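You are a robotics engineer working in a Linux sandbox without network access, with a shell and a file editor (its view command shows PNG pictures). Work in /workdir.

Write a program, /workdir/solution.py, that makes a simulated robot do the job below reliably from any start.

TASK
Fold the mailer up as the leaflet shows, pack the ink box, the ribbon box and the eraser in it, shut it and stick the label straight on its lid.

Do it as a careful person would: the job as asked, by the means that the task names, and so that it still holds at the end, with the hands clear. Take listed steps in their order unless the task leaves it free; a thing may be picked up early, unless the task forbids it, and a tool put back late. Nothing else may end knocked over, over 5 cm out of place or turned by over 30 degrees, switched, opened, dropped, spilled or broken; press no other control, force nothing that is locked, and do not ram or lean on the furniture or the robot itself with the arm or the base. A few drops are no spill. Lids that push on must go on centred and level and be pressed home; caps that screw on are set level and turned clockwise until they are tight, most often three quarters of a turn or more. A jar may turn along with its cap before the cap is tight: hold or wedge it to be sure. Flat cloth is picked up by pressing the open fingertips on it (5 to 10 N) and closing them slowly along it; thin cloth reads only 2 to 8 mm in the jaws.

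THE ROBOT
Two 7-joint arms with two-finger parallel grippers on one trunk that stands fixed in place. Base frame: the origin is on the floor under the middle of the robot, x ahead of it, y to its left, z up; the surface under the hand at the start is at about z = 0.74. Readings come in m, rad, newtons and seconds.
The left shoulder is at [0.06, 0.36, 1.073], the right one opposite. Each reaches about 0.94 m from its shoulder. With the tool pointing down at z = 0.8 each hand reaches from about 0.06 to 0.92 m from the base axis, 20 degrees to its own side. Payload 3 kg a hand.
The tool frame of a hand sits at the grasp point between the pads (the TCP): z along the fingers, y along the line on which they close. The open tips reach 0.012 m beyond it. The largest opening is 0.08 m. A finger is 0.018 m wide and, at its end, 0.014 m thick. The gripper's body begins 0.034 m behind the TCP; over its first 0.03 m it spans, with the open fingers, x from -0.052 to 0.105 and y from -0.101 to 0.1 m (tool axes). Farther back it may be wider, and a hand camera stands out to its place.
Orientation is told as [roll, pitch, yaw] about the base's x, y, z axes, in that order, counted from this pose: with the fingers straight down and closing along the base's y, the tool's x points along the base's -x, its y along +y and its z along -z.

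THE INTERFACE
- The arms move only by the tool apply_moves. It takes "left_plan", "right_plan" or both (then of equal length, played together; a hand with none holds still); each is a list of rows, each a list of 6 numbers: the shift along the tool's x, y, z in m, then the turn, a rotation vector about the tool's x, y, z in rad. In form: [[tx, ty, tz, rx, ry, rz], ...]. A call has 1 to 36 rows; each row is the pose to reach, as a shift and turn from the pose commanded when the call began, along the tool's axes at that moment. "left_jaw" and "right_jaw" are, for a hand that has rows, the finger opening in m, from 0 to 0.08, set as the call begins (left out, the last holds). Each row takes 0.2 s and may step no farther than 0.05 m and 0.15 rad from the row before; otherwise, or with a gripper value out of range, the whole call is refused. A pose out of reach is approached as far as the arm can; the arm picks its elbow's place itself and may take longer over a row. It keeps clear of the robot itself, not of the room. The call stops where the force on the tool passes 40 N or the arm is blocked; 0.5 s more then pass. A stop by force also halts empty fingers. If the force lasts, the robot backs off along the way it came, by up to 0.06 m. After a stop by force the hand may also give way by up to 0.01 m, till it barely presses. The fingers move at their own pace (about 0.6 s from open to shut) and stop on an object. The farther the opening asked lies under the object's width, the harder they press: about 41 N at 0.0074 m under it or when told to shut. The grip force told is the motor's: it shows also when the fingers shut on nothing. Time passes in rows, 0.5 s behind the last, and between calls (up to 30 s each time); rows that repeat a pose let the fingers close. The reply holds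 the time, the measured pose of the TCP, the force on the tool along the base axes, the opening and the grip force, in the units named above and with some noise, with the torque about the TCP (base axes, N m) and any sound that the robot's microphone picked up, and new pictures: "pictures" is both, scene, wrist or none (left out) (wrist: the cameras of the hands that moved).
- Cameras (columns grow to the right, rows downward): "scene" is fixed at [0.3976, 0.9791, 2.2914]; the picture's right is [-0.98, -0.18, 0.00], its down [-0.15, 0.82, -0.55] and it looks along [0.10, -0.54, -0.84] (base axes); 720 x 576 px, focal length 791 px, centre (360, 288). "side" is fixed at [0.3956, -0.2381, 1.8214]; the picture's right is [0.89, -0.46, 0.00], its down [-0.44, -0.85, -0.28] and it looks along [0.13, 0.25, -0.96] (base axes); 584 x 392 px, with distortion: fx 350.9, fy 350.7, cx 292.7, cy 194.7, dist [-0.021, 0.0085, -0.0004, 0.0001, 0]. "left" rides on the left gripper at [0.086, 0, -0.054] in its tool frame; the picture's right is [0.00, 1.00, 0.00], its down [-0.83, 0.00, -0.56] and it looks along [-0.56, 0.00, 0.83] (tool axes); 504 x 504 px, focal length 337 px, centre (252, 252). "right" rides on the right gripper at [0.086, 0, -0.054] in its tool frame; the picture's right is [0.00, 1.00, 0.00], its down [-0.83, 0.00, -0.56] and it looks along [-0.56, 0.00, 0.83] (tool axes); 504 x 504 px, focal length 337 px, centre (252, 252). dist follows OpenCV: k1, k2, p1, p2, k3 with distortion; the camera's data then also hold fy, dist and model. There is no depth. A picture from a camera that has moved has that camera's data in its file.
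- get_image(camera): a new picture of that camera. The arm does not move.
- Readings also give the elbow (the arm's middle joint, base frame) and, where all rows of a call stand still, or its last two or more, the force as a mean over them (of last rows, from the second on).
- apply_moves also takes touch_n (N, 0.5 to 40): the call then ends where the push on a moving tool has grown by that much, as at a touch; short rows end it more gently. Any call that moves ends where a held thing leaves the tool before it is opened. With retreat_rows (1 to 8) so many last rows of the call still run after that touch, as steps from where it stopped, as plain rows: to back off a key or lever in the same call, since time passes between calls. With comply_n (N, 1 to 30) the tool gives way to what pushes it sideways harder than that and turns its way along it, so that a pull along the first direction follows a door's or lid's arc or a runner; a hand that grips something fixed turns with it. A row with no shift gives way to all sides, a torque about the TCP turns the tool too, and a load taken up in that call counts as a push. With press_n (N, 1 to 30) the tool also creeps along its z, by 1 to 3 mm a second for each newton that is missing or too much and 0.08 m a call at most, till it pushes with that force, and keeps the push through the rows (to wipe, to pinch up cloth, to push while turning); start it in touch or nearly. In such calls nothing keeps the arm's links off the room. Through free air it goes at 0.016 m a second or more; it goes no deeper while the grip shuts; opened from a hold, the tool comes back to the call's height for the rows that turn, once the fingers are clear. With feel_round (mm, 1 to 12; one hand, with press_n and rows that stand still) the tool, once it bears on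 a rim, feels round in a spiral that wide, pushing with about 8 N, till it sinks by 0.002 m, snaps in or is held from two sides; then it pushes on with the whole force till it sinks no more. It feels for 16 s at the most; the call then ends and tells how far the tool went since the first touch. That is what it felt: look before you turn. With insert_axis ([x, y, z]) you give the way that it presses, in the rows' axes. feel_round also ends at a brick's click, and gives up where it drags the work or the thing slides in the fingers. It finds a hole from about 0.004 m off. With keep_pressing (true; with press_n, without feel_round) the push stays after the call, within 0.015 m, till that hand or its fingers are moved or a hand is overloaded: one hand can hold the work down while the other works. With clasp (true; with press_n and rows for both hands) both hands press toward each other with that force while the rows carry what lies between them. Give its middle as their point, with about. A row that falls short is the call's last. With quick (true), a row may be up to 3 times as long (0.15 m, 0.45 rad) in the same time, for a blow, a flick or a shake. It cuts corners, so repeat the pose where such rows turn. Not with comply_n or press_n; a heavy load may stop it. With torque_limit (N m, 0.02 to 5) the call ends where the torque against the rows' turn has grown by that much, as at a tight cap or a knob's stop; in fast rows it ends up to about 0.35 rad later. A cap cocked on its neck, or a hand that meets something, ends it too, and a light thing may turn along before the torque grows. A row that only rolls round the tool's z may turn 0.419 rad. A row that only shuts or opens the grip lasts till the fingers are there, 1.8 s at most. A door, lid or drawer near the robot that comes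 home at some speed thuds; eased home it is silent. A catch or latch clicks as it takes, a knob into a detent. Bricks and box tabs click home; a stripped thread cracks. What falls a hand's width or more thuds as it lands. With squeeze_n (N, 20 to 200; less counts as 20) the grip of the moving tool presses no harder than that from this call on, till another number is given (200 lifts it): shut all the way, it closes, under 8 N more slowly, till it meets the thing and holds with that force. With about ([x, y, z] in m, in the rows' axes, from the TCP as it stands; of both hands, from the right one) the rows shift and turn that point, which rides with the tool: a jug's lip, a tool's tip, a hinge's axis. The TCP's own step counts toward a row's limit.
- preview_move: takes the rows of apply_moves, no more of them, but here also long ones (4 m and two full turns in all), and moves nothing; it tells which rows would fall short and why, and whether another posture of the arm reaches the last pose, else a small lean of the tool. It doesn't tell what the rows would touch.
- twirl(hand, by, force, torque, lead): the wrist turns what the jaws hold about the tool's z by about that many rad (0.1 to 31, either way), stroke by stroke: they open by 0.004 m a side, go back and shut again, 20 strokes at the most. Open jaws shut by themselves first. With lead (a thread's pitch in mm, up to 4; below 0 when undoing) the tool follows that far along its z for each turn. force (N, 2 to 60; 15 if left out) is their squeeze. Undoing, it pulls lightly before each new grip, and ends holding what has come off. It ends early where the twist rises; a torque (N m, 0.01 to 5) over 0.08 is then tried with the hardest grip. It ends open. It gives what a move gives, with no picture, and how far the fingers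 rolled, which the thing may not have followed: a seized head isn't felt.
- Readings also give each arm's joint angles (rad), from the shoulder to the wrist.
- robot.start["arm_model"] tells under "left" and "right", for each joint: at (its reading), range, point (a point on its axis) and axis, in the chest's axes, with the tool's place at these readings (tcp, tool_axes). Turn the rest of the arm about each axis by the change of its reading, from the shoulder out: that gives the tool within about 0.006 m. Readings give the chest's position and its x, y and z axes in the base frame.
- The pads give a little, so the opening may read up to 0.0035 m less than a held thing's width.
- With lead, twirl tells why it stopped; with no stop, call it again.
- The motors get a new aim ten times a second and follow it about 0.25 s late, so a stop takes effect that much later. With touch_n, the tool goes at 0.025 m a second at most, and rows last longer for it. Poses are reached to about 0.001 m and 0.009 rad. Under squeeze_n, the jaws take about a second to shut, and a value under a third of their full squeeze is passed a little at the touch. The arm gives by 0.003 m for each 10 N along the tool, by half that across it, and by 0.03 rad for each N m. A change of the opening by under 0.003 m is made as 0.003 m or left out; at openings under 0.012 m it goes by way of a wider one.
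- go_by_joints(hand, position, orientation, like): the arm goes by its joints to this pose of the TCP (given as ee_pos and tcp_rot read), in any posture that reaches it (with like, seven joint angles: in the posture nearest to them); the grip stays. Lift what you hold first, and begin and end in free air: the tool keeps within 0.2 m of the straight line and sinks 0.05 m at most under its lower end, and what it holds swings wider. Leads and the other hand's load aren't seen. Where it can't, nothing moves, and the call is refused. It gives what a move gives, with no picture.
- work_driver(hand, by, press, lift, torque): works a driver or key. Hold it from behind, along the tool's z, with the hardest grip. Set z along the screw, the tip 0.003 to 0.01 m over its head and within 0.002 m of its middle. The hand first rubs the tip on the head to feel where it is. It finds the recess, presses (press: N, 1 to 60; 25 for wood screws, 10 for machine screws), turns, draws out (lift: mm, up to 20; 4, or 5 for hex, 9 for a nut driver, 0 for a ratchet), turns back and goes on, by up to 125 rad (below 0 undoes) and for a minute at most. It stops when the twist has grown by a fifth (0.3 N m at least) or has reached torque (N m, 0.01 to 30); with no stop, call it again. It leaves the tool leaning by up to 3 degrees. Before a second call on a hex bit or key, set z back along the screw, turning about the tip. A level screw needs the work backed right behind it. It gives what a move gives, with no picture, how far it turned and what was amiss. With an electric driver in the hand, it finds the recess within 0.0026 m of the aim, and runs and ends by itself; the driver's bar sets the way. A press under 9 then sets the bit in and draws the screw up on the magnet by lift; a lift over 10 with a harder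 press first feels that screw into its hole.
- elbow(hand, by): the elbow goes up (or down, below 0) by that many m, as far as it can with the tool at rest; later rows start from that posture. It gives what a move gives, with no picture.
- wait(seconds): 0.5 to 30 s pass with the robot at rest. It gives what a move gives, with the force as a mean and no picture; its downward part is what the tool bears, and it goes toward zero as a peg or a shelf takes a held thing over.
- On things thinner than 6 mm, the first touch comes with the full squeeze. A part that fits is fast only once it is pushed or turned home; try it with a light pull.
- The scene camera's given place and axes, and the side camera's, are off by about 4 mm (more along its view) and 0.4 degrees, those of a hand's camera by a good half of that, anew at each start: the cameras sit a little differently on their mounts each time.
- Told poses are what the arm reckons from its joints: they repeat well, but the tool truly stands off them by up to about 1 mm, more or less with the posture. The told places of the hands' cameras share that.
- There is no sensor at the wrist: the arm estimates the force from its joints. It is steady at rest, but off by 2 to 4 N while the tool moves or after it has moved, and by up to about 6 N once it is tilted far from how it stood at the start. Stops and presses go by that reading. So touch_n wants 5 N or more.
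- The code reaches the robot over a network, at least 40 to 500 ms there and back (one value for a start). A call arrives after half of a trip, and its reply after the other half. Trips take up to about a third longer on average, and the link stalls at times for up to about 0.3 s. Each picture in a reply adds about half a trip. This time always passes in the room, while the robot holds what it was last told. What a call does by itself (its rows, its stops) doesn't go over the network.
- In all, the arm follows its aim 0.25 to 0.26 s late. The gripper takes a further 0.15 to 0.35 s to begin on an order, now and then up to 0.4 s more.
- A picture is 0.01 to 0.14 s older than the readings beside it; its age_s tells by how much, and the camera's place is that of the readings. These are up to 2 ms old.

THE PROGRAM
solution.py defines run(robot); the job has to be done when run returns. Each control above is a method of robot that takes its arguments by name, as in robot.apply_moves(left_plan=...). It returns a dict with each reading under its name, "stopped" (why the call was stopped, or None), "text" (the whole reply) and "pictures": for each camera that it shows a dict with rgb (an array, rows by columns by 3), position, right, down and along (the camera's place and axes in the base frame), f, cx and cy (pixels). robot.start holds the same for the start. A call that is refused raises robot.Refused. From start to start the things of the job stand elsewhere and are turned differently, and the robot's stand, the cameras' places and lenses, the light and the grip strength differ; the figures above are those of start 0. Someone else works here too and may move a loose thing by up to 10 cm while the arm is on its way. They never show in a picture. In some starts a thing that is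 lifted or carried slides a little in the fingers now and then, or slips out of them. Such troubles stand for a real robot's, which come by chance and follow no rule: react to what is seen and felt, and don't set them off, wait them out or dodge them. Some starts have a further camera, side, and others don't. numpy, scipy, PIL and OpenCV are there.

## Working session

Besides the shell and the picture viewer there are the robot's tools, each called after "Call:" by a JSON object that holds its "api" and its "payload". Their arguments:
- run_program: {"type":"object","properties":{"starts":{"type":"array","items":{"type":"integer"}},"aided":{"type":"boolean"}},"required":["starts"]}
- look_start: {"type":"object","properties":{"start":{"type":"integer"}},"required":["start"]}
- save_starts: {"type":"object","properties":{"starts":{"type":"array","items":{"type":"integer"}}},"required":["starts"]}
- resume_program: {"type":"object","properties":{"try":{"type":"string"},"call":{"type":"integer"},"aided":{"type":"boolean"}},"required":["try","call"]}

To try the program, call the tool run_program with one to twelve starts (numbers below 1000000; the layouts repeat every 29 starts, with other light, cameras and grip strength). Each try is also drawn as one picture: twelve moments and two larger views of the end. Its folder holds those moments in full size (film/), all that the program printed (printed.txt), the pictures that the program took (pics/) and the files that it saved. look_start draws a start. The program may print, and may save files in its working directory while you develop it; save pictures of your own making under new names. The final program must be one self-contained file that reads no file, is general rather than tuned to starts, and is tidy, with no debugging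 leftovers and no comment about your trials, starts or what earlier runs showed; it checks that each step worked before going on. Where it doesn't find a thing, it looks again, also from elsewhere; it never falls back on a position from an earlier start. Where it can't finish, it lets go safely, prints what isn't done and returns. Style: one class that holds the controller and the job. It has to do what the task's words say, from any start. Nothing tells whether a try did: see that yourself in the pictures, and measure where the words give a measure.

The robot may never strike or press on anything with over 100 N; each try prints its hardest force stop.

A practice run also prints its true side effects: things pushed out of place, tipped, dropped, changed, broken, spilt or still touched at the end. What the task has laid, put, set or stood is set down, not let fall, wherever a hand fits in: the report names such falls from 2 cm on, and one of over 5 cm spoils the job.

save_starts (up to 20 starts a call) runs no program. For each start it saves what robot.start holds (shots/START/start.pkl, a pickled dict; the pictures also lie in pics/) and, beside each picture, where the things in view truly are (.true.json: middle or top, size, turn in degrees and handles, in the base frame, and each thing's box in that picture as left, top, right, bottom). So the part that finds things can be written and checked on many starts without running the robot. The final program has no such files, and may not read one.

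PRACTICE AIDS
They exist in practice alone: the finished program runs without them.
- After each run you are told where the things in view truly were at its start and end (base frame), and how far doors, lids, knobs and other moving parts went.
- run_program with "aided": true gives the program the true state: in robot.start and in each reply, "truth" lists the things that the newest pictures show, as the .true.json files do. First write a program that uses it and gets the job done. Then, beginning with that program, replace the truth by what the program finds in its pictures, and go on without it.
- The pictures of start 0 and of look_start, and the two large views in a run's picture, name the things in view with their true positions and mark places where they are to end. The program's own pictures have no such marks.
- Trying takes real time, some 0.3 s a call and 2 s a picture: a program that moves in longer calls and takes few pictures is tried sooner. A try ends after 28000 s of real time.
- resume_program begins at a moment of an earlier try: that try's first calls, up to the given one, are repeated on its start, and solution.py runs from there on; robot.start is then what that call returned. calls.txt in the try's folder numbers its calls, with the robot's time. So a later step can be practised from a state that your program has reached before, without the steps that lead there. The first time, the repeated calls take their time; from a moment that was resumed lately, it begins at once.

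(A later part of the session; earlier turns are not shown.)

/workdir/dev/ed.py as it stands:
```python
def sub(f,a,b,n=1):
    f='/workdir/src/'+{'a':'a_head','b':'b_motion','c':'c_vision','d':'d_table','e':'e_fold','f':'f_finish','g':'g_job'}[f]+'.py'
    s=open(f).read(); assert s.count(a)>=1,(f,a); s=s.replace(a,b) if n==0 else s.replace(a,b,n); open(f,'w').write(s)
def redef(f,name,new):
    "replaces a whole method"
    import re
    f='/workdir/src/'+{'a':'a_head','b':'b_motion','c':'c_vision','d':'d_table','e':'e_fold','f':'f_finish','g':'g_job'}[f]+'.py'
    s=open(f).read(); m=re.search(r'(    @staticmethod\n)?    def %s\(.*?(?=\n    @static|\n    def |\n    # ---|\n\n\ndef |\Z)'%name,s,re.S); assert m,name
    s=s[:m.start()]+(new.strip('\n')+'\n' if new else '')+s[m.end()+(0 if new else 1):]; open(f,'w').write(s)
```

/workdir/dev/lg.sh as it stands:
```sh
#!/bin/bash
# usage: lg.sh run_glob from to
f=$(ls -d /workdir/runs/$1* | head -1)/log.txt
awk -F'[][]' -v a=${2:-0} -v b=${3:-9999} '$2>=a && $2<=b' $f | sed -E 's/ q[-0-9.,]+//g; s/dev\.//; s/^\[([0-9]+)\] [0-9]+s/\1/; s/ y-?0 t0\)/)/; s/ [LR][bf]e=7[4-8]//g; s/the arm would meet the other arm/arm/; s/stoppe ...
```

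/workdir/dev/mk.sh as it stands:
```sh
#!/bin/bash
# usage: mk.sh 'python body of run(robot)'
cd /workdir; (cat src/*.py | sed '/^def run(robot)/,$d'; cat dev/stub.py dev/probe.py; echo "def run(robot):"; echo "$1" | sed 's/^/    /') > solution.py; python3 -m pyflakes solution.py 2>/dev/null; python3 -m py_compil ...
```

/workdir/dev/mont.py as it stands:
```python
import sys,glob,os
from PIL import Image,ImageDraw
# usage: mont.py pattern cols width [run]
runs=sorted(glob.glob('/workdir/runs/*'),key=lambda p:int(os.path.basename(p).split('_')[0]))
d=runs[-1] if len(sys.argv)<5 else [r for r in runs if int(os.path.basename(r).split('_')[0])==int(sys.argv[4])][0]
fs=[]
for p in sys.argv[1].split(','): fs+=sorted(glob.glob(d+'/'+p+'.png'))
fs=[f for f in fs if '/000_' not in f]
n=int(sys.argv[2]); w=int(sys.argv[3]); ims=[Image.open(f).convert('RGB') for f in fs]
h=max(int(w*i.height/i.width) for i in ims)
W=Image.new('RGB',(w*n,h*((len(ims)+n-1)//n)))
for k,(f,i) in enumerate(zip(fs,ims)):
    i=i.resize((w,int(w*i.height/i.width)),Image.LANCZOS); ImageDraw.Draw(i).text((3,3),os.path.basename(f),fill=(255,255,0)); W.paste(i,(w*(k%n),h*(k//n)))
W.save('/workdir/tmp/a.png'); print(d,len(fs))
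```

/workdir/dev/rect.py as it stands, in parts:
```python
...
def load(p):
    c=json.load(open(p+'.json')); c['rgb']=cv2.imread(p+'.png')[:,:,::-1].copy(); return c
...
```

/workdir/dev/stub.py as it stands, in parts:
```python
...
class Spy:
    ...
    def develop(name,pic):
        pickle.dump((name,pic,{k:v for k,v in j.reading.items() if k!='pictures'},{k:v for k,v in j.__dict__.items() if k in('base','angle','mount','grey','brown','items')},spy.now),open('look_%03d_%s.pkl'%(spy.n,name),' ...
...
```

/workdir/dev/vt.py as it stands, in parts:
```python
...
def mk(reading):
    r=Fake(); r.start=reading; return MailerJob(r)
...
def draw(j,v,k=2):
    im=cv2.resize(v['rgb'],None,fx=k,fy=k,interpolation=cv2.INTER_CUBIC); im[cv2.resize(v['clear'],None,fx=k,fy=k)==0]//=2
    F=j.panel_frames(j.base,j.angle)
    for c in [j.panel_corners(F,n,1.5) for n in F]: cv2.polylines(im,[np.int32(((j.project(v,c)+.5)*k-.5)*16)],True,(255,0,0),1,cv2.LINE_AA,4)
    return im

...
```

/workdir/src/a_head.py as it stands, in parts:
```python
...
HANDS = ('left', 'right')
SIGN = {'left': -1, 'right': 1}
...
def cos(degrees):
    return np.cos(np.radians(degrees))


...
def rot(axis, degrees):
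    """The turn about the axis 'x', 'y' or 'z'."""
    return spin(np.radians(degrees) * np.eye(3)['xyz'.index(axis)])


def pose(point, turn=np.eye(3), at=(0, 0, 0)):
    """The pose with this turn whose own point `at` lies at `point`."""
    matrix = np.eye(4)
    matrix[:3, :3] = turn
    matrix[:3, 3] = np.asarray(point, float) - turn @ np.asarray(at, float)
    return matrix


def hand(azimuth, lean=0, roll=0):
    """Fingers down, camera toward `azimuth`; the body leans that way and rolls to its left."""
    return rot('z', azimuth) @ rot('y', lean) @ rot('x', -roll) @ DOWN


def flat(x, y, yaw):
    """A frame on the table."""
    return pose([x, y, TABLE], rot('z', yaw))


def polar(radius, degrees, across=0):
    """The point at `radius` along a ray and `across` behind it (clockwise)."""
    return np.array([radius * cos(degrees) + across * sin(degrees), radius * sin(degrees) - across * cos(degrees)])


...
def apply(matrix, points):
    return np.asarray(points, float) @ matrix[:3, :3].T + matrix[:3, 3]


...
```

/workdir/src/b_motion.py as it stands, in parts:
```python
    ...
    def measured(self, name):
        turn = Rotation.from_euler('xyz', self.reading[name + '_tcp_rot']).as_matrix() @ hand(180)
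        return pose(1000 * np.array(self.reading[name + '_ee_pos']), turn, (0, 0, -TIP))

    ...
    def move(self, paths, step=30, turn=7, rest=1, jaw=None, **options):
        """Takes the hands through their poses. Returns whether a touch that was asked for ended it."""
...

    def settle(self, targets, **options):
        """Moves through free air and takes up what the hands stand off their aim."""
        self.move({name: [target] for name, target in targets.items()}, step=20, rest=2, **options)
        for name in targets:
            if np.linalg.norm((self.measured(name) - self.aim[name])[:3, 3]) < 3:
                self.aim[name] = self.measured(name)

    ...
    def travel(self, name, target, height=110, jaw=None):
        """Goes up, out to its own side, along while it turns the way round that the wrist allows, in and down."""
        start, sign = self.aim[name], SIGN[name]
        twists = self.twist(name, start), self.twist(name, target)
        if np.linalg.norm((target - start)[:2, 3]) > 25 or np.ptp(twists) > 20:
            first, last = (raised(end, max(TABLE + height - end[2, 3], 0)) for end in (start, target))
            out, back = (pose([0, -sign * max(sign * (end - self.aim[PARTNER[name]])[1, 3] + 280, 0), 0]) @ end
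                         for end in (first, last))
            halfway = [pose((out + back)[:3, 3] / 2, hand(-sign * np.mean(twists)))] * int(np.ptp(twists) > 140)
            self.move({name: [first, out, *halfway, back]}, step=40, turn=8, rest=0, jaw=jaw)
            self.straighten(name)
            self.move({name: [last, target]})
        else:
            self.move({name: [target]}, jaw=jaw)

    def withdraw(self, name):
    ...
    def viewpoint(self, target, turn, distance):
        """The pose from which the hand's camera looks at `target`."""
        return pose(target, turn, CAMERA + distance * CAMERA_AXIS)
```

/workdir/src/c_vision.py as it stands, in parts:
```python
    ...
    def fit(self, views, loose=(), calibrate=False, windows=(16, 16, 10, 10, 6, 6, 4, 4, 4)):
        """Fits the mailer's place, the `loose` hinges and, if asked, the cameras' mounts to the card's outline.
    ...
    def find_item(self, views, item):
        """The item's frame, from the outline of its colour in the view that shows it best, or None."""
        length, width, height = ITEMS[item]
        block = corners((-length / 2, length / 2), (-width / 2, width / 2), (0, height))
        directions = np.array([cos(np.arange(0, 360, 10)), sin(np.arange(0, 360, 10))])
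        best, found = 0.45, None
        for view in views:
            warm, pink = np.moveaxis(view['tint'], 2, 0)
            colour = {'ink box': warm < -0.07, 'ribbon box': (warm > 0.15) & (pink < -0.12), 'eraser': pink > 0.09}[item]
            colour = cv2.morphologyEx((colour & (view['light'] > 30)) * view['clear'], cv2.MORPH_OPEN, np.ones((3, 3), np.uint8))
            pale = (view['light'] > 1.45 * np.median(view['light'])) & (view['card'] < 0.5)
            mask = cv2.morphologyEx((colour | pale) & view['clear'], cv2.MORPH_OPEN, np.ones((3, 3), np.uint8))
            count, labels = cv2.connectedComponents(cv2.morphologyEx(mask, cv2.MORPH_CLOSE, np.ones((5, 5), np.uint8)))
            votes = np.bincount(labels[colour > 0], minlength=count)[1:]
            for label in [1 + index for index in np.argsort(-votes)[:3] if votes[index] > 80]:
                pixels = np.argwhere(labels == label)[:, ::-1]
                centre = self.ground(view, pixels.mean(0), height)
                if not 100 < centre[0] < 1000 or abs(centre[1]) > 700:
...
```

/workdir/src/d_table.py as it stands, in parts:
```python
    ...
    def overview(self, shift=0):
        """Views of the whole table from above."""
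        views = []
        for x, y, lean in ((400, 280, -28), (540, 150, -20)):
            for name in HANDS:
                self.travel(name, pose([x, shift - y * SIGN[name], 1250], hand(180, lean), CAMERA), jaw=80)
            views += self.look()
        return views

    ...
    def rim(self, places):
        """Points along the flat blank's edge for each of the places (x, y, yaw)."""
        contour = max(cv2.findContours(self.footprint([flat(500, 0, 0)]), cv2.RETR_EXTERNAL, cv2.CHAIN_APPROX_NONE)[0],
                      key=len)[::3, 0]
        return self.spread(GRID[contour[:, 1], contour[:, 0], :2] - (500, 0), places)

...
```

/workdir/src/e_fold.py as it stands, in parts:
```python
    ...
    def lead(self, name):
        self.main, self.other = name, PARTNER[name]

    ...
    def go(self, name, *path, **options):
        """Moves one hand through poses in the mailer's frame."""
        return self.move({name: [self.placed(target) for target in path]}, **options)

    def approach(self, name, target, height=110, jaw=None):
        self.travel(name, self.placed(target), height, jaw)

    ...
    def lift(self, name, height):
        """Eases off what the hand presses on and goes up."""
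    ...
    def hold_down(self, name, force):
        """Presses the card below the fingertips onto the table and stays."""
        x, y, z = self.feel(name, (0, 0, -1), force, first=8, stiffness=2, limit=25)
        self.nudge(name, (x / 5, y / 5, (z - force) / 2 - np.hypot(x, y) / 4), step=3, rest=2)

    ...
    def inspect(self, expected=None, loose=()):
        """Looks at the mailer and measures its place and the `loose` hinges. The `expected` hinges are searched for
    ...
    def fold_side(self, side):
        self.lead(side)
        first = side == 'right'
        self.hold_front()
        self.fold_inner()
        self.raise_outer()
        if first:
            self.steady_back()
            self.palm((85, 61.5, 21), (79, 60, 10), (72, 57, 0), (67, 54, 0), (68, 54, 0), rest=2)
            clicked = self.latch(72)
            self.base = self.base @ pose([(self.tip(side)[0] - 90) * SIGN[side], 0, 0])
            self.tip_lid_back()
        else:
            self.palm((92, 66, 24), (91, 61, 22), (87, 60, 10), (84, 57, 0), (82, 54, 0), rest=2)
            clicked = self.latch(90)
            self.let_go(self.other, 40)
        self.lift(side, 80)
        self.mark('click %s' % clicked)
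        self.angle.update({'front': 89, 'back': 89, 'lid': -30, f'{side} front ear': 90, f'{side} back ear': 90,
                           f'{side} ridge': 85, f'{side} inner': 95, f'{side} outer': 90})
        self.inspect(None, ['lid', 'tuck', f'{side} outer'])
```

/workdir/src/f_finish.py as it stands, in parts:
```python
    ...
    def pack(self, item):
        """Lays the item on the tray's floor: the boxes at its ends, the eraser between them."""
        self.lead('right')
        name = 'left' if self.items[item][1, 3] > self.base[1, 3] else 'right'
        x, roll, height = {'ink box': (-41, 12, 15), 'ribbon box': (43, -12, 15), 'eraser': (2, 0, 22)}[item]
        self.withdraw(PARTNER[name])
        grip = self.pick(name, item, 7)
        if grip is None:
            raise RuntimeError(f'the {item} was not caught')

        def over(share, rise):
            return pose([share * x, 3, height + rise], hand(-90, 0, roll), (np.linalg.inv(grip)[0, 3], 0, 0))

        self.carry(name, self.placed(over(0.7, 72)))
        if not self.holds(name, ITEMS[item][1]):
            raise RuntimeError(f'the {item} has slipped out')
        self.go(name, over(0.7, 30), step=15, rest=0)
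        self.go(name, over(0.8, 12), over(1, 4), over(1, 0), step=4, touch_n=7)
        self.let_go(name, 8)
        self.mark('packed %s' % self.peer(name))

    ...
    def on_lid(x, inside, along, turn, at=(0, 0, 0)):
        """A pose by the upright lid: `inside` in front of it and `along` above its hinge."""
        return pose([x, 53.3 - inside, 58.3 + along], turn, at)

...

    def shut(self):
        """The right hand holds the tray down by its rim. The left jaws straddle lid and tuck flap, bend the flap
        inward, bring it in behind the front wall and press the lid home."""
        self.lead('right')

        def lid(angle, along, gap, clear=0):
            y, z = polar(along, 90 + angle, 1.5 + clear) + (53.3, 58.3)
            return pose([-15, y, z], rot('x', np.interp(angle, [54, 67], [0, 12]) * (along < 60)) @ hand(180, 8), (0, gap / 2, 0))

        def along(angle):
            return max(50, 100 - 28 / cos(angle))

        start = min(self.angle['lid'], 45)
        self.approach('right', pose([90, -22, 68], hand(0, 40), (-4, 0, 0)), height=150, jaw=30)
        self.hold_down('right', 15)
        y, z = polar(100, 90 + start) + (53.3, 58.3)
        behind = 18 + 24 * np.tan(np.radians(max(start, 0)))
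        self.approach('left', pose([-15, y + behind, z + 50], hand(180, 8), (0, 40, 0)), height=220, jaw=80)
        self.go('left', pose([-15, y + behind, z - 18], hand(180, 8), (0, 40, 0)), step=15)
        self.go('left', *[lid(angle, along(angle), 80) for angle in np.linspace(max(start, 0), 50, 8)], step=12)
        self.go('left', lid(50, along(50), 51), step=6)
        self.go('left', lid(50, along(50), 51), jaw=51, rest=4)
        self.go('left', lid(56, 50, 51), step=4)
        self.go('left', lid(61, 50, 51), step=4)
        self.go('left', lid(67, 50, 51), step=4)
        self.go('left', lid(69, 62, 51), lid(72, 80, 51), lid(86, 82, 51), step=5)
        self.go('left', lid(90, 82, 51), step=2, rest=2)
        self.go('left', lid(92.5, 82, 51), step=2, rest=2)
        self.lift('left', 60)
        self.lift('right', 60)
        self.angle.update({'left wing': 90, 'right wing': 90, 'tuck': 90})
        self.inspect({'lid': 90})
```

View /workdir/tmp/a.png

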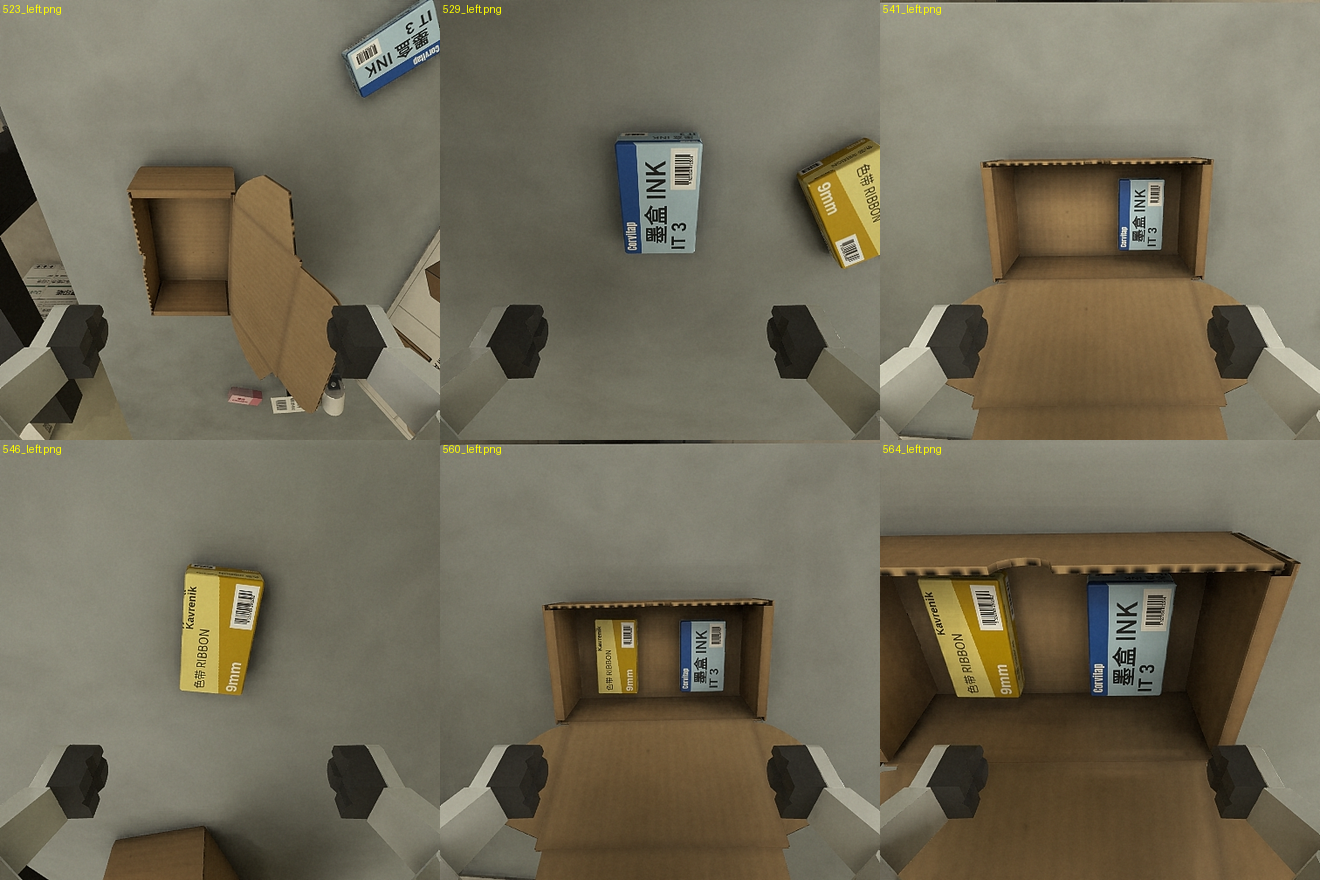

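```bash
cd /workdir/dev; python3 - <<'E'
from ed import *
sub('c',"""            colour = {'ink box': warm < -0.07, 'ribbon box': (warm > 0.15) & (pink < -0.12), 'eraser': pink > 0.09}[item]""",
"""            colour = {'ink box': warm < -0.07, 'ribbon box': (warm > 0.15) & (pink < -0.12),
                      'eraser': (warm > 0.03) & (pink > 0.09)}[item]""")
sub('f',"(-41, 12, 15), 'ribbon box': (43, -12, 15)","(-40, 12, 15), 'ribbon box': (42, -12, 15)")
E
cat > probe.py <<'E'
def fix(j):
    j.items['eraser']=flat(570,-343,-16)
E
./mk.sh 'dev(robot,[fix,"pack(\"eraser\")","inspect(None,[\"lid\",\"tuck\"])","fold_lid_flaps()","shut()"],check=True,resume=("089_start16",502))'
```

```text
(no output)
```

Call:
{"api": "resume_program", "payload": {"try": "089_start16", "call": 502, "aided": true}}

```text
start 16: the program ran to its end; ended at 916 s after 124 calls; force stops 1, the hardest at 40 N; side effects: mo box lid is still touched; mo box right side is still touched; mo box right roll is still touched; mo box flap is still touched; picture: runs/090_start16/film.png
truly, at the start (base frame, m): mailer middle [0.454, -0.014, 0.741], turned -85.0 degrees; ink box middle [0.584, 0.256, 0.749], turned -146.0 degrees; mailer inside top [0.458, -0.014, 0.743], turned -85.0 degrees; ribbon box middle [0.611, 0.391, 0.748], turned 67.0 degrees; eraser middle [0.57, -0.343, 0.748], turned -16.0 degrees; label middle [0.652, -0.262, 0.799], turned -79.0 degrees; label feeder middle [0.689, -0.254, 0.775], turned -79.0 degrees; mailer right lid wing middle [0.621, -0.103, 0.741], turned to 0.0 degrees (shut 90.0, open 0.0); mailer right back ear middle [0.542, -0.12, 0.741], turned to 0.0 degrees (shut 90.0, open 0.0); mailer right inner wall middle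 [0.469, -0.198, 0.741], turned to -0.0 degrees (shut 90.0, open 0.0); mailer left lid wing middle [0.604, 0.101, 0.741], turned to 0.0 degrees (shut 90.0, open 0.0); mailer right wall top middle [0.467, -0.168, 0.741], turned to -0.0 degrees (shut 90.0, open 0.0); leaflet middle [0.882, -0.057, 0.873], turned -95.0 degrees; mailer left back ear middle [0.523, 0.104, 0.741], turned to 0.0 degrees (shut 90.0, open 0.0); mailer right outer wall middle [0.464, -0.136, 0.741], turned to -0.0 degrees (shut 90.0, open 0.0); mailer left inner wall middle [0.439, 0.17, 0.741], turned to -0.0 degrees (shut 90.0, open 0.0)
truly, at the end (base frame, m): mailer middle [0.467, 0.075, 0.741], turned -82.0 degrees; ink box middle [0.464, 0.117, 0.752], turned -172.0 degrees; mailer inside top [0.471, 0.075, 0.743], turned -82.0 degrees; ribbon box middle [0.474, 0.031, 0.751], turned -173.0 degrees; eraser middle [0.467, 0.075, 0.751], turned 8.0 degrees; label middle [0.652, -0.262, 0.799], turned -79.0 degrees; mailer right wall top middle [0.48, -0.014, 0.799], turned to 87.3 degrees (shut 90.0, open 0.0); mailer tuck flap middle [0.447, 0.072, 0.872], turned to 91.2 degrees (shut 90.0, open 0.0); mailer lid middle [0.493, 0.078, 0.842], turned to 29.2 degrees (shut 90.0, open 0.0); mailer right lid wing middle [0.486, -0.005, 0.832], turned to 90.3 degrees (shut 90.0, open 0.0); mailer right outer wall middle [0.48, -0.018, 0.77], turned to 89.8 degrees (shut 90.0, open 0.0); mailer right inner wall middle [0.479, -0.011, 0.771], turned to 92.0 degrees (shut 90.0, open 0.0); mailer right front ear middle [0.451, -0.019, 0.769], turned to 89.5 degrees (shut 90.0, open 0.0); mailer left lid wing middle [0.464, 0.152, 0.832], turned to 103.2 degrees (shut 90.0, open 0.0); mailer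 left wall top middle [0.454, 0.164, 0.799], turned to 87.6 degrees (shut 90.0, open 0.0); mailer front wall middle [0.416, 0.068, 0.77], turned to 89.9 degrees (shut 90.0, open 0.0)
truly, parts that move: mailer right lid wing turns from 90 (shut) to 0 (open) degrees: 0 at the start, -0.4 to 172 on the way, 90.3 at the end; mailer right back ear turns from 90 (shut) to 0 (open) degrees: 0 at the start, 0 to 89.5 on the way, 89.4 at the end; mailer right inner wall turns from 90 (shut) to 0 (open) degrees: -0 at the start, -0 to 92 on the way, 92 at the end; mailer left lid wing turns from 90 (shut) to 0 (open) degrees: 0 at the start, 0 to 172 on the way, 103.2 at the end; mailer right wall top turns from 90 (shut) to 0 (open) degrees: -0 at the start, -0 to 87.9 on the way, 87.3 at the end; mailer left back ear turns from 90 (shut) to 0 (open) degrees: 0 at the start, 0 to 89.5 on the way, 89.4 at the end; mailer right outer wall turns from 90 (shut) to 0 (open) degrees: -0 at the start, -0 to 90.4 on the way, 89.8 at the end; mailer left inner wall turns from 90 (shut) to 0 (open) degrees: -0 at the start, -0 to 90.9 on the way, 90.9 at the end
[502] 762s fix  M(1,-0,1 y1 t0) back=89 front=90 Li=90 Lr=89 lid=-27 Ri=91 Rr=88 tuck=-1
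[523] 791s packed {'ink box': array([-39.76286178,   5.00865285]), 'ribbon box': array([43.87198168,  4.17022264]), 'eraser': array([0.3266524 , 2.15538465])}  M(1,-0,1 y1 t0) back=89 front=90 Li=90 Lr=89 lid=-27 Ri=91 Rr=88 tuck=-1
[523] 791s pack("eraser")  M(1,-0,1 y1 t0) back=89 front=90 Li=90 Lr=89 lid=-27 Ri=91 Rr=88 tuck=-1
[532] 805s inspect 0.90 lid=-26 tuck=-2 |  M(-0,-2,1 y-0 t0) Lbe=89 Li=90 Lo=90 Lr=89 lid=-27 Rbe=89 Rr=88 tuck=-1
[532] 805s inspect(None,["lid","tuck"])  M(-0,-2,1 y-0 t0) Lbe=89 Li=90 Lo=90 Lr=89 lid=-27 Rbe=89 Rr=88 tuck=-1
[601] 888s inspect 0.92 lid=-7 Lw=101 Rw=95 tuck=77 |  M(0,-3,1 y0 t0) Li=91 Lo=90 Lr=88 Lw=104 lid=-12 Ri=92 Ro=90 Rr=88 Rw=90 tuck=78
[601] 888s fold_lid_flaps()  M(0,-3,1 y0 t0) Li=91 Lo=90 Lr=88 Lw=104 lid=-12 Ri=92 Ro=90 Rr=88 Rw=90 tuck=78
FAILED shut() stopped in row 7 (right hand): the force on the tool passed its limit at 40 N (the readings are from after the stop); the commanded pose is now the measured one
[626] 916s fail  M(-2,-26,1 y3 t0) front=90 Lr=88 Lw=103 lid=29 Rfe=90 Ri=92 Ro=90 Rr=87 Rw=90 tuck=91 STOP stopped in row 7 (right hand): the force on the tool passed its limit at 40 N (the readings are from after the
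```

```bash
cd /workdir; dev/lg.sh 090 533 626 220 | sed -E 's/ (back|front|[LR](be|fe|i|o|r))=-?[0-9]+//g' | cut -c1-140 | grep -v watch; python3 dev/mont.py 'film/1[01]*' 2 660
```

```text
533 withdraw.travel L(-302.0,1.8,298.8) F(1,1,-1) o80.0 M(-0,-2,1) lid=-27 tuck=-1
534 travel.straighten L(-301.6,2.7,300.1) F(-0,-1,0) o80.0 M(-0,-2,1) lid=-27 tuck=-1
535 withdraw.travel L(-302.7,2.1,300.2) F(0,-1,0) o80.0 M(-0,-2,1) lid=-27 tuck=-1
537 approach.travel R(66.2,-50.6,204.5) F(2,2,-1) o50.3 M(-0,-2,1) lid=-27 tuck=-1
539 approach.travel R(65.8,-49.7,114.6) F(0,-0,-1) o50.3 M(-0,-2,1) lid=-27 tuck=-1
541 fold_lid_flaps R(64.9,-49.4,32.4) F(1,2,0) o50.3 M(-0,-2,1) lid=-27
542 fold_lid_flaps.nudge R(64.9,-49.4,32.4) F(1,1,0) o2.7 M(-0,1,2 y1 t0) lid=-27
543 fold_lid_flaps.nudge R(64.8,-49.2,32.3) F(3,-1,10) o2.7 M(-1,2,1 y1 t0) lid=-27
545 approach.travel L(-212.0,79.8,229.9) F(0,-1,2) o43.7 M(-1,2,1 y1 t0) lid=-27
546 travel.straighten L(-210.7,80.2,230.2) F(-0,-1,2) o43.7 M(-1,2,1 y1 t0) lid=-27
548 approach.travel L(-200.6,79.6,230.3) F(1,-1,2) o43.7 M(-1,2,1 y1 t0) lid=-27
550 fold_lid_flaps.pinch_wing L(-99.1,152.4,102.2) F(2,-3,0) o43.7 M(-1,2,1 y1 t0) lid=-27 tuck=-1
552 fold_lid_flaps.pinch_wing L(-97.4,90.9,102.9) F(1,-1,-1) o43.7 M(-1,2,2 y1 t0) Lw=6 lid=-10
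554 fold_lid_flaps.pinch_wing L(-79.9,51.6,102.1) F(-0,-2,0) o44.1 M(-0,3,2) Lw=88 lid=-13
555 fold_lid_flaps.pinch_wing L(-69.3,52.0,102.6) F(-0,-3,-1) o44.1 M(-0,3,1) Lw=104 lid=-17
557 fold_lid_flaps.pinch_wing L(-70.8,43.5,102.8) F(1,-2,-0) o26.5 M(-1,2,2 y1 t1) Lw=123 lid=-6
558 fold_lid_flaps.pinch_wing L(-63.8,42.5,102.6) F(-1,-1,2) o26.5 M(-1,3,2) Lw=136 lid=-4
560 fold_lid_flaps.pinch_wing L(-62.9,51.6,103.0) F(-0,-3,1) o5.5 M(-1,2,2 y1 t0) Lw=172 lid=-3
561 fold_lid_flaps R(65.0,-49.6,32.1) F(1,1,0) o29.6 M(1,4,1 y2 t0) Lw=172 lid=-3
563 fold_lid_flaps R(119.3,-68.9,114.2) F(0,1,0) o29.6 M(1,5,2 y2 t0) Lw=172 lid=-3 tuck=-1
565 fold_lid_flaps.fold_tuck R(14.0,103.4,201.7) F(2,1,1) o39.8 M(1,6,1 y3 t0) Lw=172 lid=-2 tuck=-1
567 fold_lid_flaps.fold_tuck R(14.6,49.1,166.7) F(3,0,4) o40.2 M(-0,5,1 y2 t0) Lw=172 tuck=81
569 fold_lid_flaps.fold_tuck R(14.4,48.3,156.2) F(3,1,5) o40.2 M(-0,6,1 y2 t0) Lw=172 tuck=98
570 fold_lid_flaps.fold_tuck R(14.5,43.0,154.7) F(3,5,6) o29.3 M(1,7,1 y3 t0) Lw=172 lid=1 tuck=100
572 fold_lid_flaps.fold_tuck R(13.5,43.2,143.9) F(1,4,6) o28.9 M(1,7,1 y3 t0) Lw=172 lid=1 tuck=121
573 fold_lid_flaps.fold_tuck R(14.2,49.1,139.6) F(0,2,3) o17.2 M(1,6,1 y2 t0) Lw=172 tuck=144
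574 fold_tuck.nudge R(14.2,49.2,140.7) F(-1,1,1) o40.2 M(1,6,1 y2 t0) Lw=172 tuck=126
576 fold_lid_flaps.fold_tuck R(15.2,43.7,228.7) F(1,1,-2) o40.2 M(1,6,2 y3 t0) Lw=172 lid=-1 tuck=78
578 approach.travel R(217.9,80.7,233.9) F(1,-1,-0) o44.1 M(2,6,2 y3 t0) Lw=172 lid=-2 tuck=78
580 approach.travel R(199.6,81.7,234.0) F(2,0,1) o44.1 M(2,6,2 y3 t0) Lw=172 lid=-2 tuck=78
582 fold_lid_flaps.pinch_wing R(97.6,104.9,107.5) F(4,-2,1) o44.1 M(2,6,2 y3 t0) Lw=172 lid=-2 tuck=78
584 fold_lid_flaps.pinch_wing R(96.2,93.1,107.4) F(3,-0,0) o44.1 M(1,4,2 y2 t0) Lw=172 lid=-2 Rw=6 tuck=78
586 fold_lid_flaps.pinch_wing R(80.2,54.4,107.6) F(6,2,1) o44.1 M(-5,-3,1 y-3 t0) Lw=172 lid=-3 Rw=67 tuck=78
587 fold_lid_flaps.pinch_wing R(68.4,54.5,107.3) F(4,1,2) o44.1 M(-0,5,2 y2 t0) Lw=172 lid=-2 Rw=108 tuck=78
589 fold_lid_flaps.pinch_wing R(69.1,45.7,107.8) F(2,2,-1) o25.0 M(1,3,2 y1 t0) Lw=172 lid=-2 Rw=125 tuck=78
590 fold_lid_flaps.pinch_wing R(62.2,44.9,107.4) F(5,2,2) o24.6 M(-2,3,1 y1 t0) Lw=172 lid=-1 Rw=136 tuck=78
592 fold_lid_flaps.pinch_wing R(62.1,54.5,107.2) F(3,2,2) o6.2 M(-0,4,2 y1 t0) Lw=172 lid=-1 Rw=172 tuck=78
593 release_wing.nudge R(61.7,53.8,107.1) F(2,1,2) o30.0 M(2,6,2 y3 t0) Lw=172 lid=-2 Rw=143 tuck=78
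595 fold_lid_flaps.release_wing R(153.6,53.8,184.9) F(3,1,-1) o30.0 M(3,7,2 y4 t0) Lw=172 lid=-2 Rw=90 tuck=78
596 release_wing.nudge L(-63.0,52.4,102.9) F(1,-3,1) o30.0 M(3,7,1 y4 t0) Lw=134 lid=-11 Rw=90 tuck=78
597 fold_lid_flaps.release_wing L(-155.2,52.3,180.2) F(0,-2,1) o30.0 M(3,7,1 y4 t0) Lw=104 Rw=90 tuck=78
603 approach.travel R(129.6,-23.4,154.1) F(2,0,1) o29.6 M(0,-3,1) Lw=104 lid=-12 Rw=90 tuck=78
604 travel.straighten R(130.4,-25.0,149.5) F(2,1,0) o29.6 M(0,-3,1) Lw=104 lid=-12 Rw=90 tuck=78
606 approach.travel R(93.6,-22.2,66.0) F(1,-1,-1) o29.6 M(0,-3,1) Lw=104 lid=-12 Rw=90 tuck=78
607 feel.nudge R(93.9,-22.0,60.3) F(3,-1,5) o29.6 M(0,-3,1) Lw=104 lid=-12 Rw=90 tuck=78
608 feel.nudge R(94.3,-21.6,59.0) F(4,-2,16) o29.6 M(0,-3,1) Lw=104 lid=-12 Rw=90 tuck=78
609 hold_down.nudge R(94.4,-21.5,58.9) F(4,-2,15) o29.6 M(0,-3,1) Lw=104 lid=-12 Rw=90 tuck=78
611 approach.travel L(-182.4,57.3,219.7) F(-0,-0,2) o80.0 M(0,-3,1) Lw=104 lid=-12 Rw=90 tuck=78
613 approach.travel L(-14.9,43.5,207.9) F(0,-2,1) o80.0 M(0,-3,1) Lw=104 lid=-12 Rw=90 tuck=78
615 shut L(-15.2,43.4,140.2) F(1,-1,-0) o80.0 M(0,-3,1) Lw=104 lid=-12 Rw=90 tuck=78
617 shut L(-15.4,-28.8,96.6) F(1,-1,5) o80.0 M(0,-3,1) Lw=103 lid=44 Rw=90 tuck=77
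619 shut L(-15.6,-15.8,97.2) F(-1,-3,6) o80.0 M(0,-3,1) Lw=103 lid=34 Rw=90 tuck=79
620 shut L(-15.5,-10.9,101.4) F(-1,3,8) o61.2 M(-1,-6,1 y1 t0) Lw=103 lid=28 Rw=90 tuck=88
622 shut L(-15.6,-10.7,99.2) F(-5,-5,27) o60.8 M(-1,-6,1 y1 t0) Lw=103 lid=32 Rw=90 tuck=89
623 shut L(-15.5,-13.3,94.4) F(-4,-6,28) o60.8 M(-1,-6,1 y1 t0) Lw=103 lid=38 Rw=90 tuck=89
624 shut L(-15.1,-14.8,88.7) F(-3,-7,29) o60.8 M(-1,-6,1 y1 t0) Lw=103 lid=45 Rw=90 tuck=88
626 shut L(-14.8,-29.1,100.6) F(-2,-2,14) o58.1 M(-2,-26,1 y3 t0) Lw=103 lid=29 Rw=90 tuck=91 STOP row 7 (right hand):  at 40 N (the reading
/workdir/runs/090_start16 2
```

View /workdir/tmp/a.png

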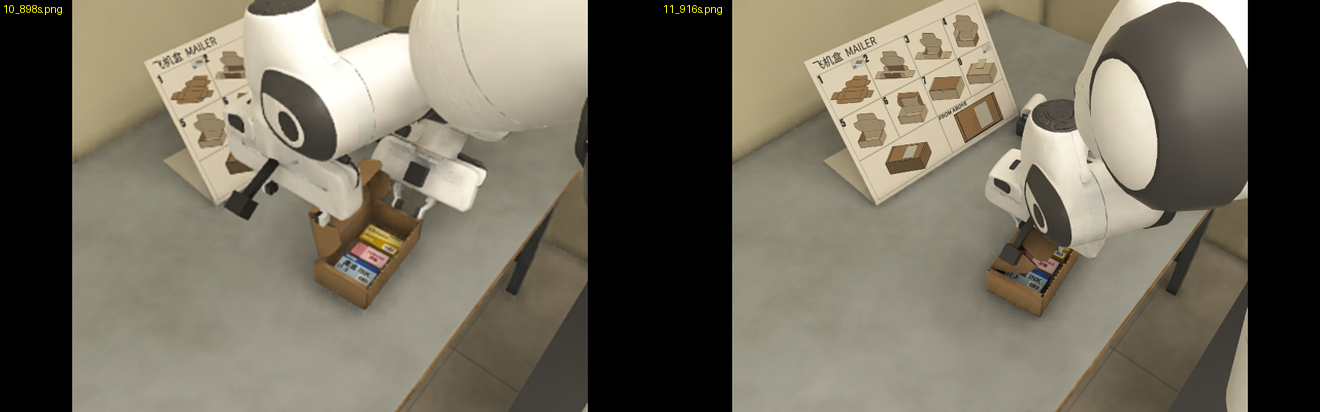

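```bash
cd /workdir; grep -E '^\[(51[0-9]|52[0-9]|53[0-2])\]' runs/090_start16/log.txt | sed -E 's/ (back|front|lid|tuck|[LR](be|fe|i|o|r))=-?[0-9]+//g; s/ q[-0-9.,]+//' | cut -c1-100; grep -h -o 'as was asked.*' runs/089_start16/calls.txt runs/089_start16/printed.txt | head -2 | cut -c1-400; cat > tmp/t.py <<'E'
exec(open('/workdir/dev/vt.py').read())
for f in sorted(glob.glob('/workdir/runs/090_start16/look_*')):
    name,pic,rd,st,T=pickle.load(open(f,'rb'))
    if 'mailer' not in T or 'mailer lid' not in T: continue
    m=T['mailer']; B=flat(*1e3*np.array(m['centre'][:2]),m['yaw']); Bi=np.linalg.inv(B)
    print(f[-14:],[(k[7:],np.round(apply(Bi,1e3*np.array(t['pivot']))).tolist(),t['now']) for k,t in T.items() if k in('mailer lid','mailer tuck flap','mailer front wall','mailer back wall')])
E
python3 tmp/t.py
```

```text
[510] 775s pack.pick R(420.0,93.7,9.9) F(2,0,0) o28.5 M(1,-0,1 y1 t0)
[511] 778s pack.carry R(248.5,2.8,36.3) F(0,2,0) o28.5 M(1,-0,1 y1 t0)
[513] 781s pack.carry R(0.5,4.3,99.1) F(0,2,-2) o28.5 M(1,-0,1 y1 t0)
[515] 783s dev.pack R(0.1,4.6,56.8) F(2,2,-2) o28.5 M(1,-0,1 y1 t0)
[517] 785s dev.pack R(0.1,4.6,27.5) F(2,1,0) o28.5 M(1,-0,1 y1 t0)
[518] 787s pack.let_go R(0.1,4.6,27.5) F(2,1,1) o36.3 M(1,-0,1 y1 t0)
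[520] 789s pack.let_go R(1.1,4.9,97.2) F(1,0,0) o36.3 M(1,-0,1 y1 t0)
[522] 791s peer.travel R(-0.0,-6.0,215.4) F(1,1,-0) o79.6 M(1,-0,1 y1 t0)
[523] 791s peer.look R(0.1,-6.0,215.2) F(1,1,-0) o79.6 M(1,-0,1 y1 t0)
[525] 795s watch.travel L(-279.9,41.6,245.1) F(-1,-1,-0) o80.0 M(1,-0,1 y1 t0)
[526] 796s travel.straighten L(-279.6,40.2,247.0) F(-1,-1,-1) o80.0 M(1,-0,1 y1 t0)
[528] 799s watch.travel L(-147.3,41.6,246.2) F(-11,1,2) o80.0 M(1,-0,1 y1 t0)
[530] 803s watch.travel R(144.5,41.4,250.5) F(1,1,-1) o79.6 M(1,-0,1 y1 t0)
[531] 804s watch.travel R(144.5,41.5,250.7) F(1,1,-1) o79.6 M(1,-0,1 y1 t0)
[532] 805s watch.look L(-144.9,40.6,245.5) F(0,-0,0) o80.0 R(144.5,41.4,250.7) F(1,1,-1) o79.6 q0.3,
as was asked; the commanded pose now li
_523_right.pkl [('tuck flap', [-0.0, 99.0, 146.0], -1.4), ('lid', [-0.0, 52.0, 58.0], -27.4), ('front wall', [0.0, -51.0, 1.0], 89.8), ('back wall', [-0.0, 52.0, 1.0], 89.3)]
k_532_left.pkl [('tuck flap', [-0.0, 99.0, 146.0], -1.4), ('lid', [-0.0, 52.0, 58.0], -27.4)]
_532_right.pkl [('tuck flap', [-0.0, 99.0, 146.0], -1.4), ('lid', [-0.0, 52.0, 58.0], -27.4)]
k_601_left.pkl [('tuck flap', [0.0, 69.0, 156.0], 77.8), ('lid', [0.0, 50.0, 58.0], -11.7)]
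_601_right.pkl [('tuck flap', [0.0, 69.0, 156.0], 77.8), ('lid', [0.0, 50.0, 58.0], -11.7)]
```

```bash
cd /workdir; cat >> dev/vt.py <<'E'
def load(run,n):
    "job, views, truth of a look"
    V=[]; T={}; j=None
    for f in sorted(glob.glob('/workdir/runs/%s*/look_%03d_*.pkl'%(run,n))):
        name,pic,rd,st,t=pickle.load(open(f,'rb')); T.update(t)
        j=j or mk(rd); j.__dict__.update(st); v=j.develop(name,pic); v['rgb']=pic['rgb']; V.append(v)
    return j,V,T
def tbase(T): m=T['mailer']; return flat(*1e3*np.array(m['centre'][:2]),m['yaw'])
def show(ims,f='/workdir/tmp/a.png'): cv2.imwrite(f,np.hstack(ims)[...,::-1])
E
cat > tmp/t.py <<'E'
exec(open('/workdir/dev/vt.py').read())
j,V,T=load('090',601)
print({k:round(v) for k,v in j.angle.items()})
j.base=tbase(T); j.angle.update({'lid':-11.7,'tuck':77.8,'back':91.5,'front':90,'left wing':104,'right wing':90})
show([draw(j,v,3)[250:1200,380:1130] for v in V])
for loose in(['lid','tuck','left wing','right wing'],['lid','tuck','left wing','right wing','back']):
  for vs in (V,V[:1],V[1:]):
    j.base=tbase(T); a=j.fit(vs,loose,windows=(6,6,4,4,4)); print(round(a,2),np.round((np.linalg.inv(tbase(T))@j.base)[:2,3],1),[round(j.angle[k]) for k in loose])
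E
python3 tmp/t.py
```

```text
{'front': 89, 'back': 89, 'lid': -15, 'tuck': 86, 'left front ear': 90, 'left back ear': 90, 'left wing': 95, 'left outer': 92, 'left ridge': 85, 'left inner': 95, 'right front ear': 90, 'right back ear': 90, 'right wing': 95, 'right outer': 90, 'right ridge': 85, 'right inner': 95}
0.92 [-0.1  2.1] [-11, 79, 104, 90]
0.87 [0.6 1.9] [-12, 83, 104, 90]
0.92 [-0.3  2.2] [-11, 79, 105, 90]
0.94 [-0.1  1.8] [-8, 78, 102, 90, 89]
0.94 [0.6 1.5] [-8, 81, 102, 90, 89]
0.95 [-0.5  1.9] [-7, 78, 102, 90, 89]
```

View /workdir/tmp/a.png

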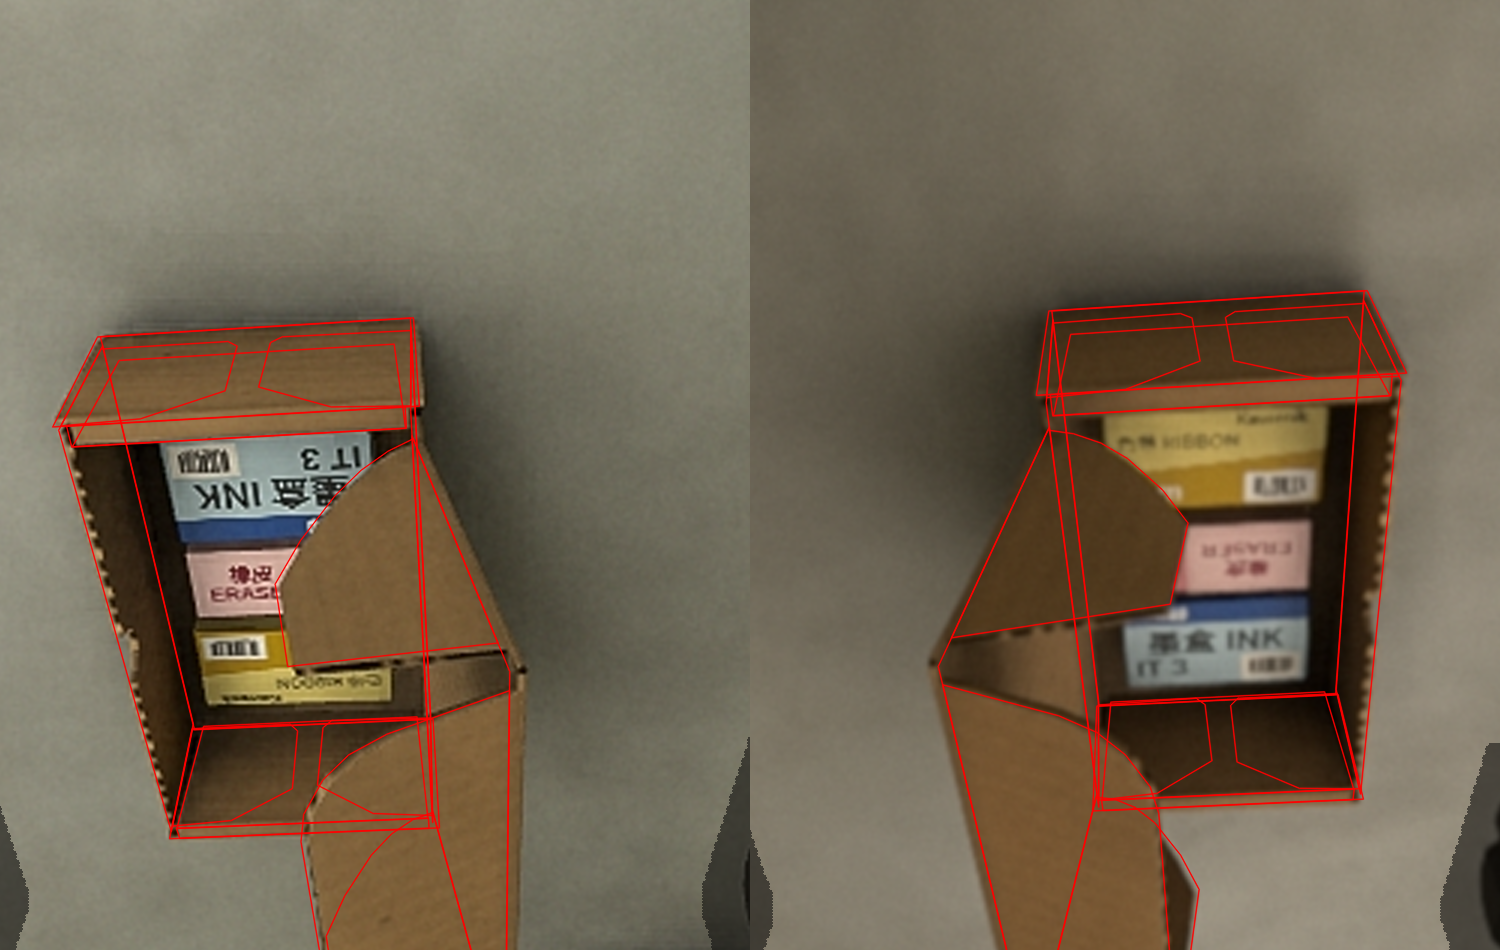

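```bash
cd /workdir/dev
python3 - <<'E'
from ed import *
sub('b','''            self.move({name: [last, target]})
        else:
            self.move({name: [target]}, jaw=jaw)
''','''            self.move({name: [last]}, rest=0)
        self.settle({name: target}, step=30, jaw=jaw)
''')
redef('b','settle','''
    def settle(self, targets, step=20, **options):
        """Moves through free air and takes up what the hands stand off their aim."""
        self.move({name: [target] for name, target in targets.items()}, step=step, rest=2, **options)
        self.aim.update({name: self.measured(name) for name in targets})
''')
sub('b',"            self.move({name: [last]}, rest=0)\n        self.settle({name: target}, step=30, jaw=jaw)","            via = [last]\n        self.move({name: [*via, target]}, rest=2, jaw=jaw)\n        self.aim[name] = self.measured(name)")
sub('b',"        start, sign = self.aim[name], SIGN[name]\n","        start, sign, via = self.aim[name], SIGN[name], []\n")
sub('b',"targets, step=20, **options","targets, **options"); sub('b',"step=step, rest=2, **options)","step=20, rest=2, **options)")
sub('e','''        for name in HANDS:
            self.travel(name, self.base @ self.viewpoint((40''','''        for name in sorted(HANDS, key=lambda name: -SIGN[name] * (self.aim[name] - self.base)[1, 3]):
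            self.travel(name, self.base @ self.viewpoint((40''')
sub('e',"{'front': 89, 'back': 89, 'lid': -30","{'front': 91.5, 'back': 90, 'lid': -30")
sub('f',"53.3 - inside","52 - inside")
redef('f','shut','''
    def shut(self):
        """The right hand holds the tray down by its rim. The left jaws straddle lid and tuck flap, bend the flap
        inward, bring it in behind the front wall and press the lid home."""
        self.lead('right')

        def behind(point, gap=80, roll=0):
            return pose([-15, *point + (50, 58.3)], rot('x', roll) @ hand(180, 8), (0, gap / 2, 0))

        def lid(angle, along, gap, roll=0):
            return behind(polar(along, 90 + angle, 1.5), gap, roll)

        start = min(self.angle['lid'], 50)
        entry = polar(100, 90 + start) + (18 + 24 * np.tan(np.radians(max(start, 0))), -18)
        self.approach('right', pose([90, -22, 68], hand(0, 40), (-4, 0, 0)), height=150, jaw=30)
        self.hold_down('right', 15)
        self.approach('left', behind(entry + (0, 65)), height=220, jaw=80)
        self.go('left', behind(entry), *[lid(angle, 100 - 28 / cos(angle), 80) for angle in np.linspace(max(start, 0), 57, 8)], step=12)
        for gap, roll in ((71, 0), (63, 0), (57, 4), (53, 8)):
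            self.go('left', lid(57, 47, gap, roll), jaw=gap, step=3, rest=3)
        self.go('left', lid(61, 47, 53, 8), step=3)
        self.go('left', lid(67, 47, 53, 8), step=3)
        self.go('left', lid(69, 60, 53), lid(73, 80, 53), lid(86, 82, 53), step=5)
        self.go('left', lid(90, 82, 53), step=2, rest=2)
        self.go('left', lid(92.5, 82, 53), step=2, rest=2)
        self.lift('left', 60)
        self.lift('right', 60)
        self.angle.update({'left wing': 90, 'right wing': 90, 'tuck': 90})
        self.inspect({'lid': 90})
''')
E
: > probe.py
./mk.sh 'dev(robot,["angle.update(front=91.5,back=90)","inspect(None,[\"lid\",\"tuck\"])","fold_lid_flaps()","shut()"],check=True,resume=("090_start16",532))'
```

```text
(no output)
```

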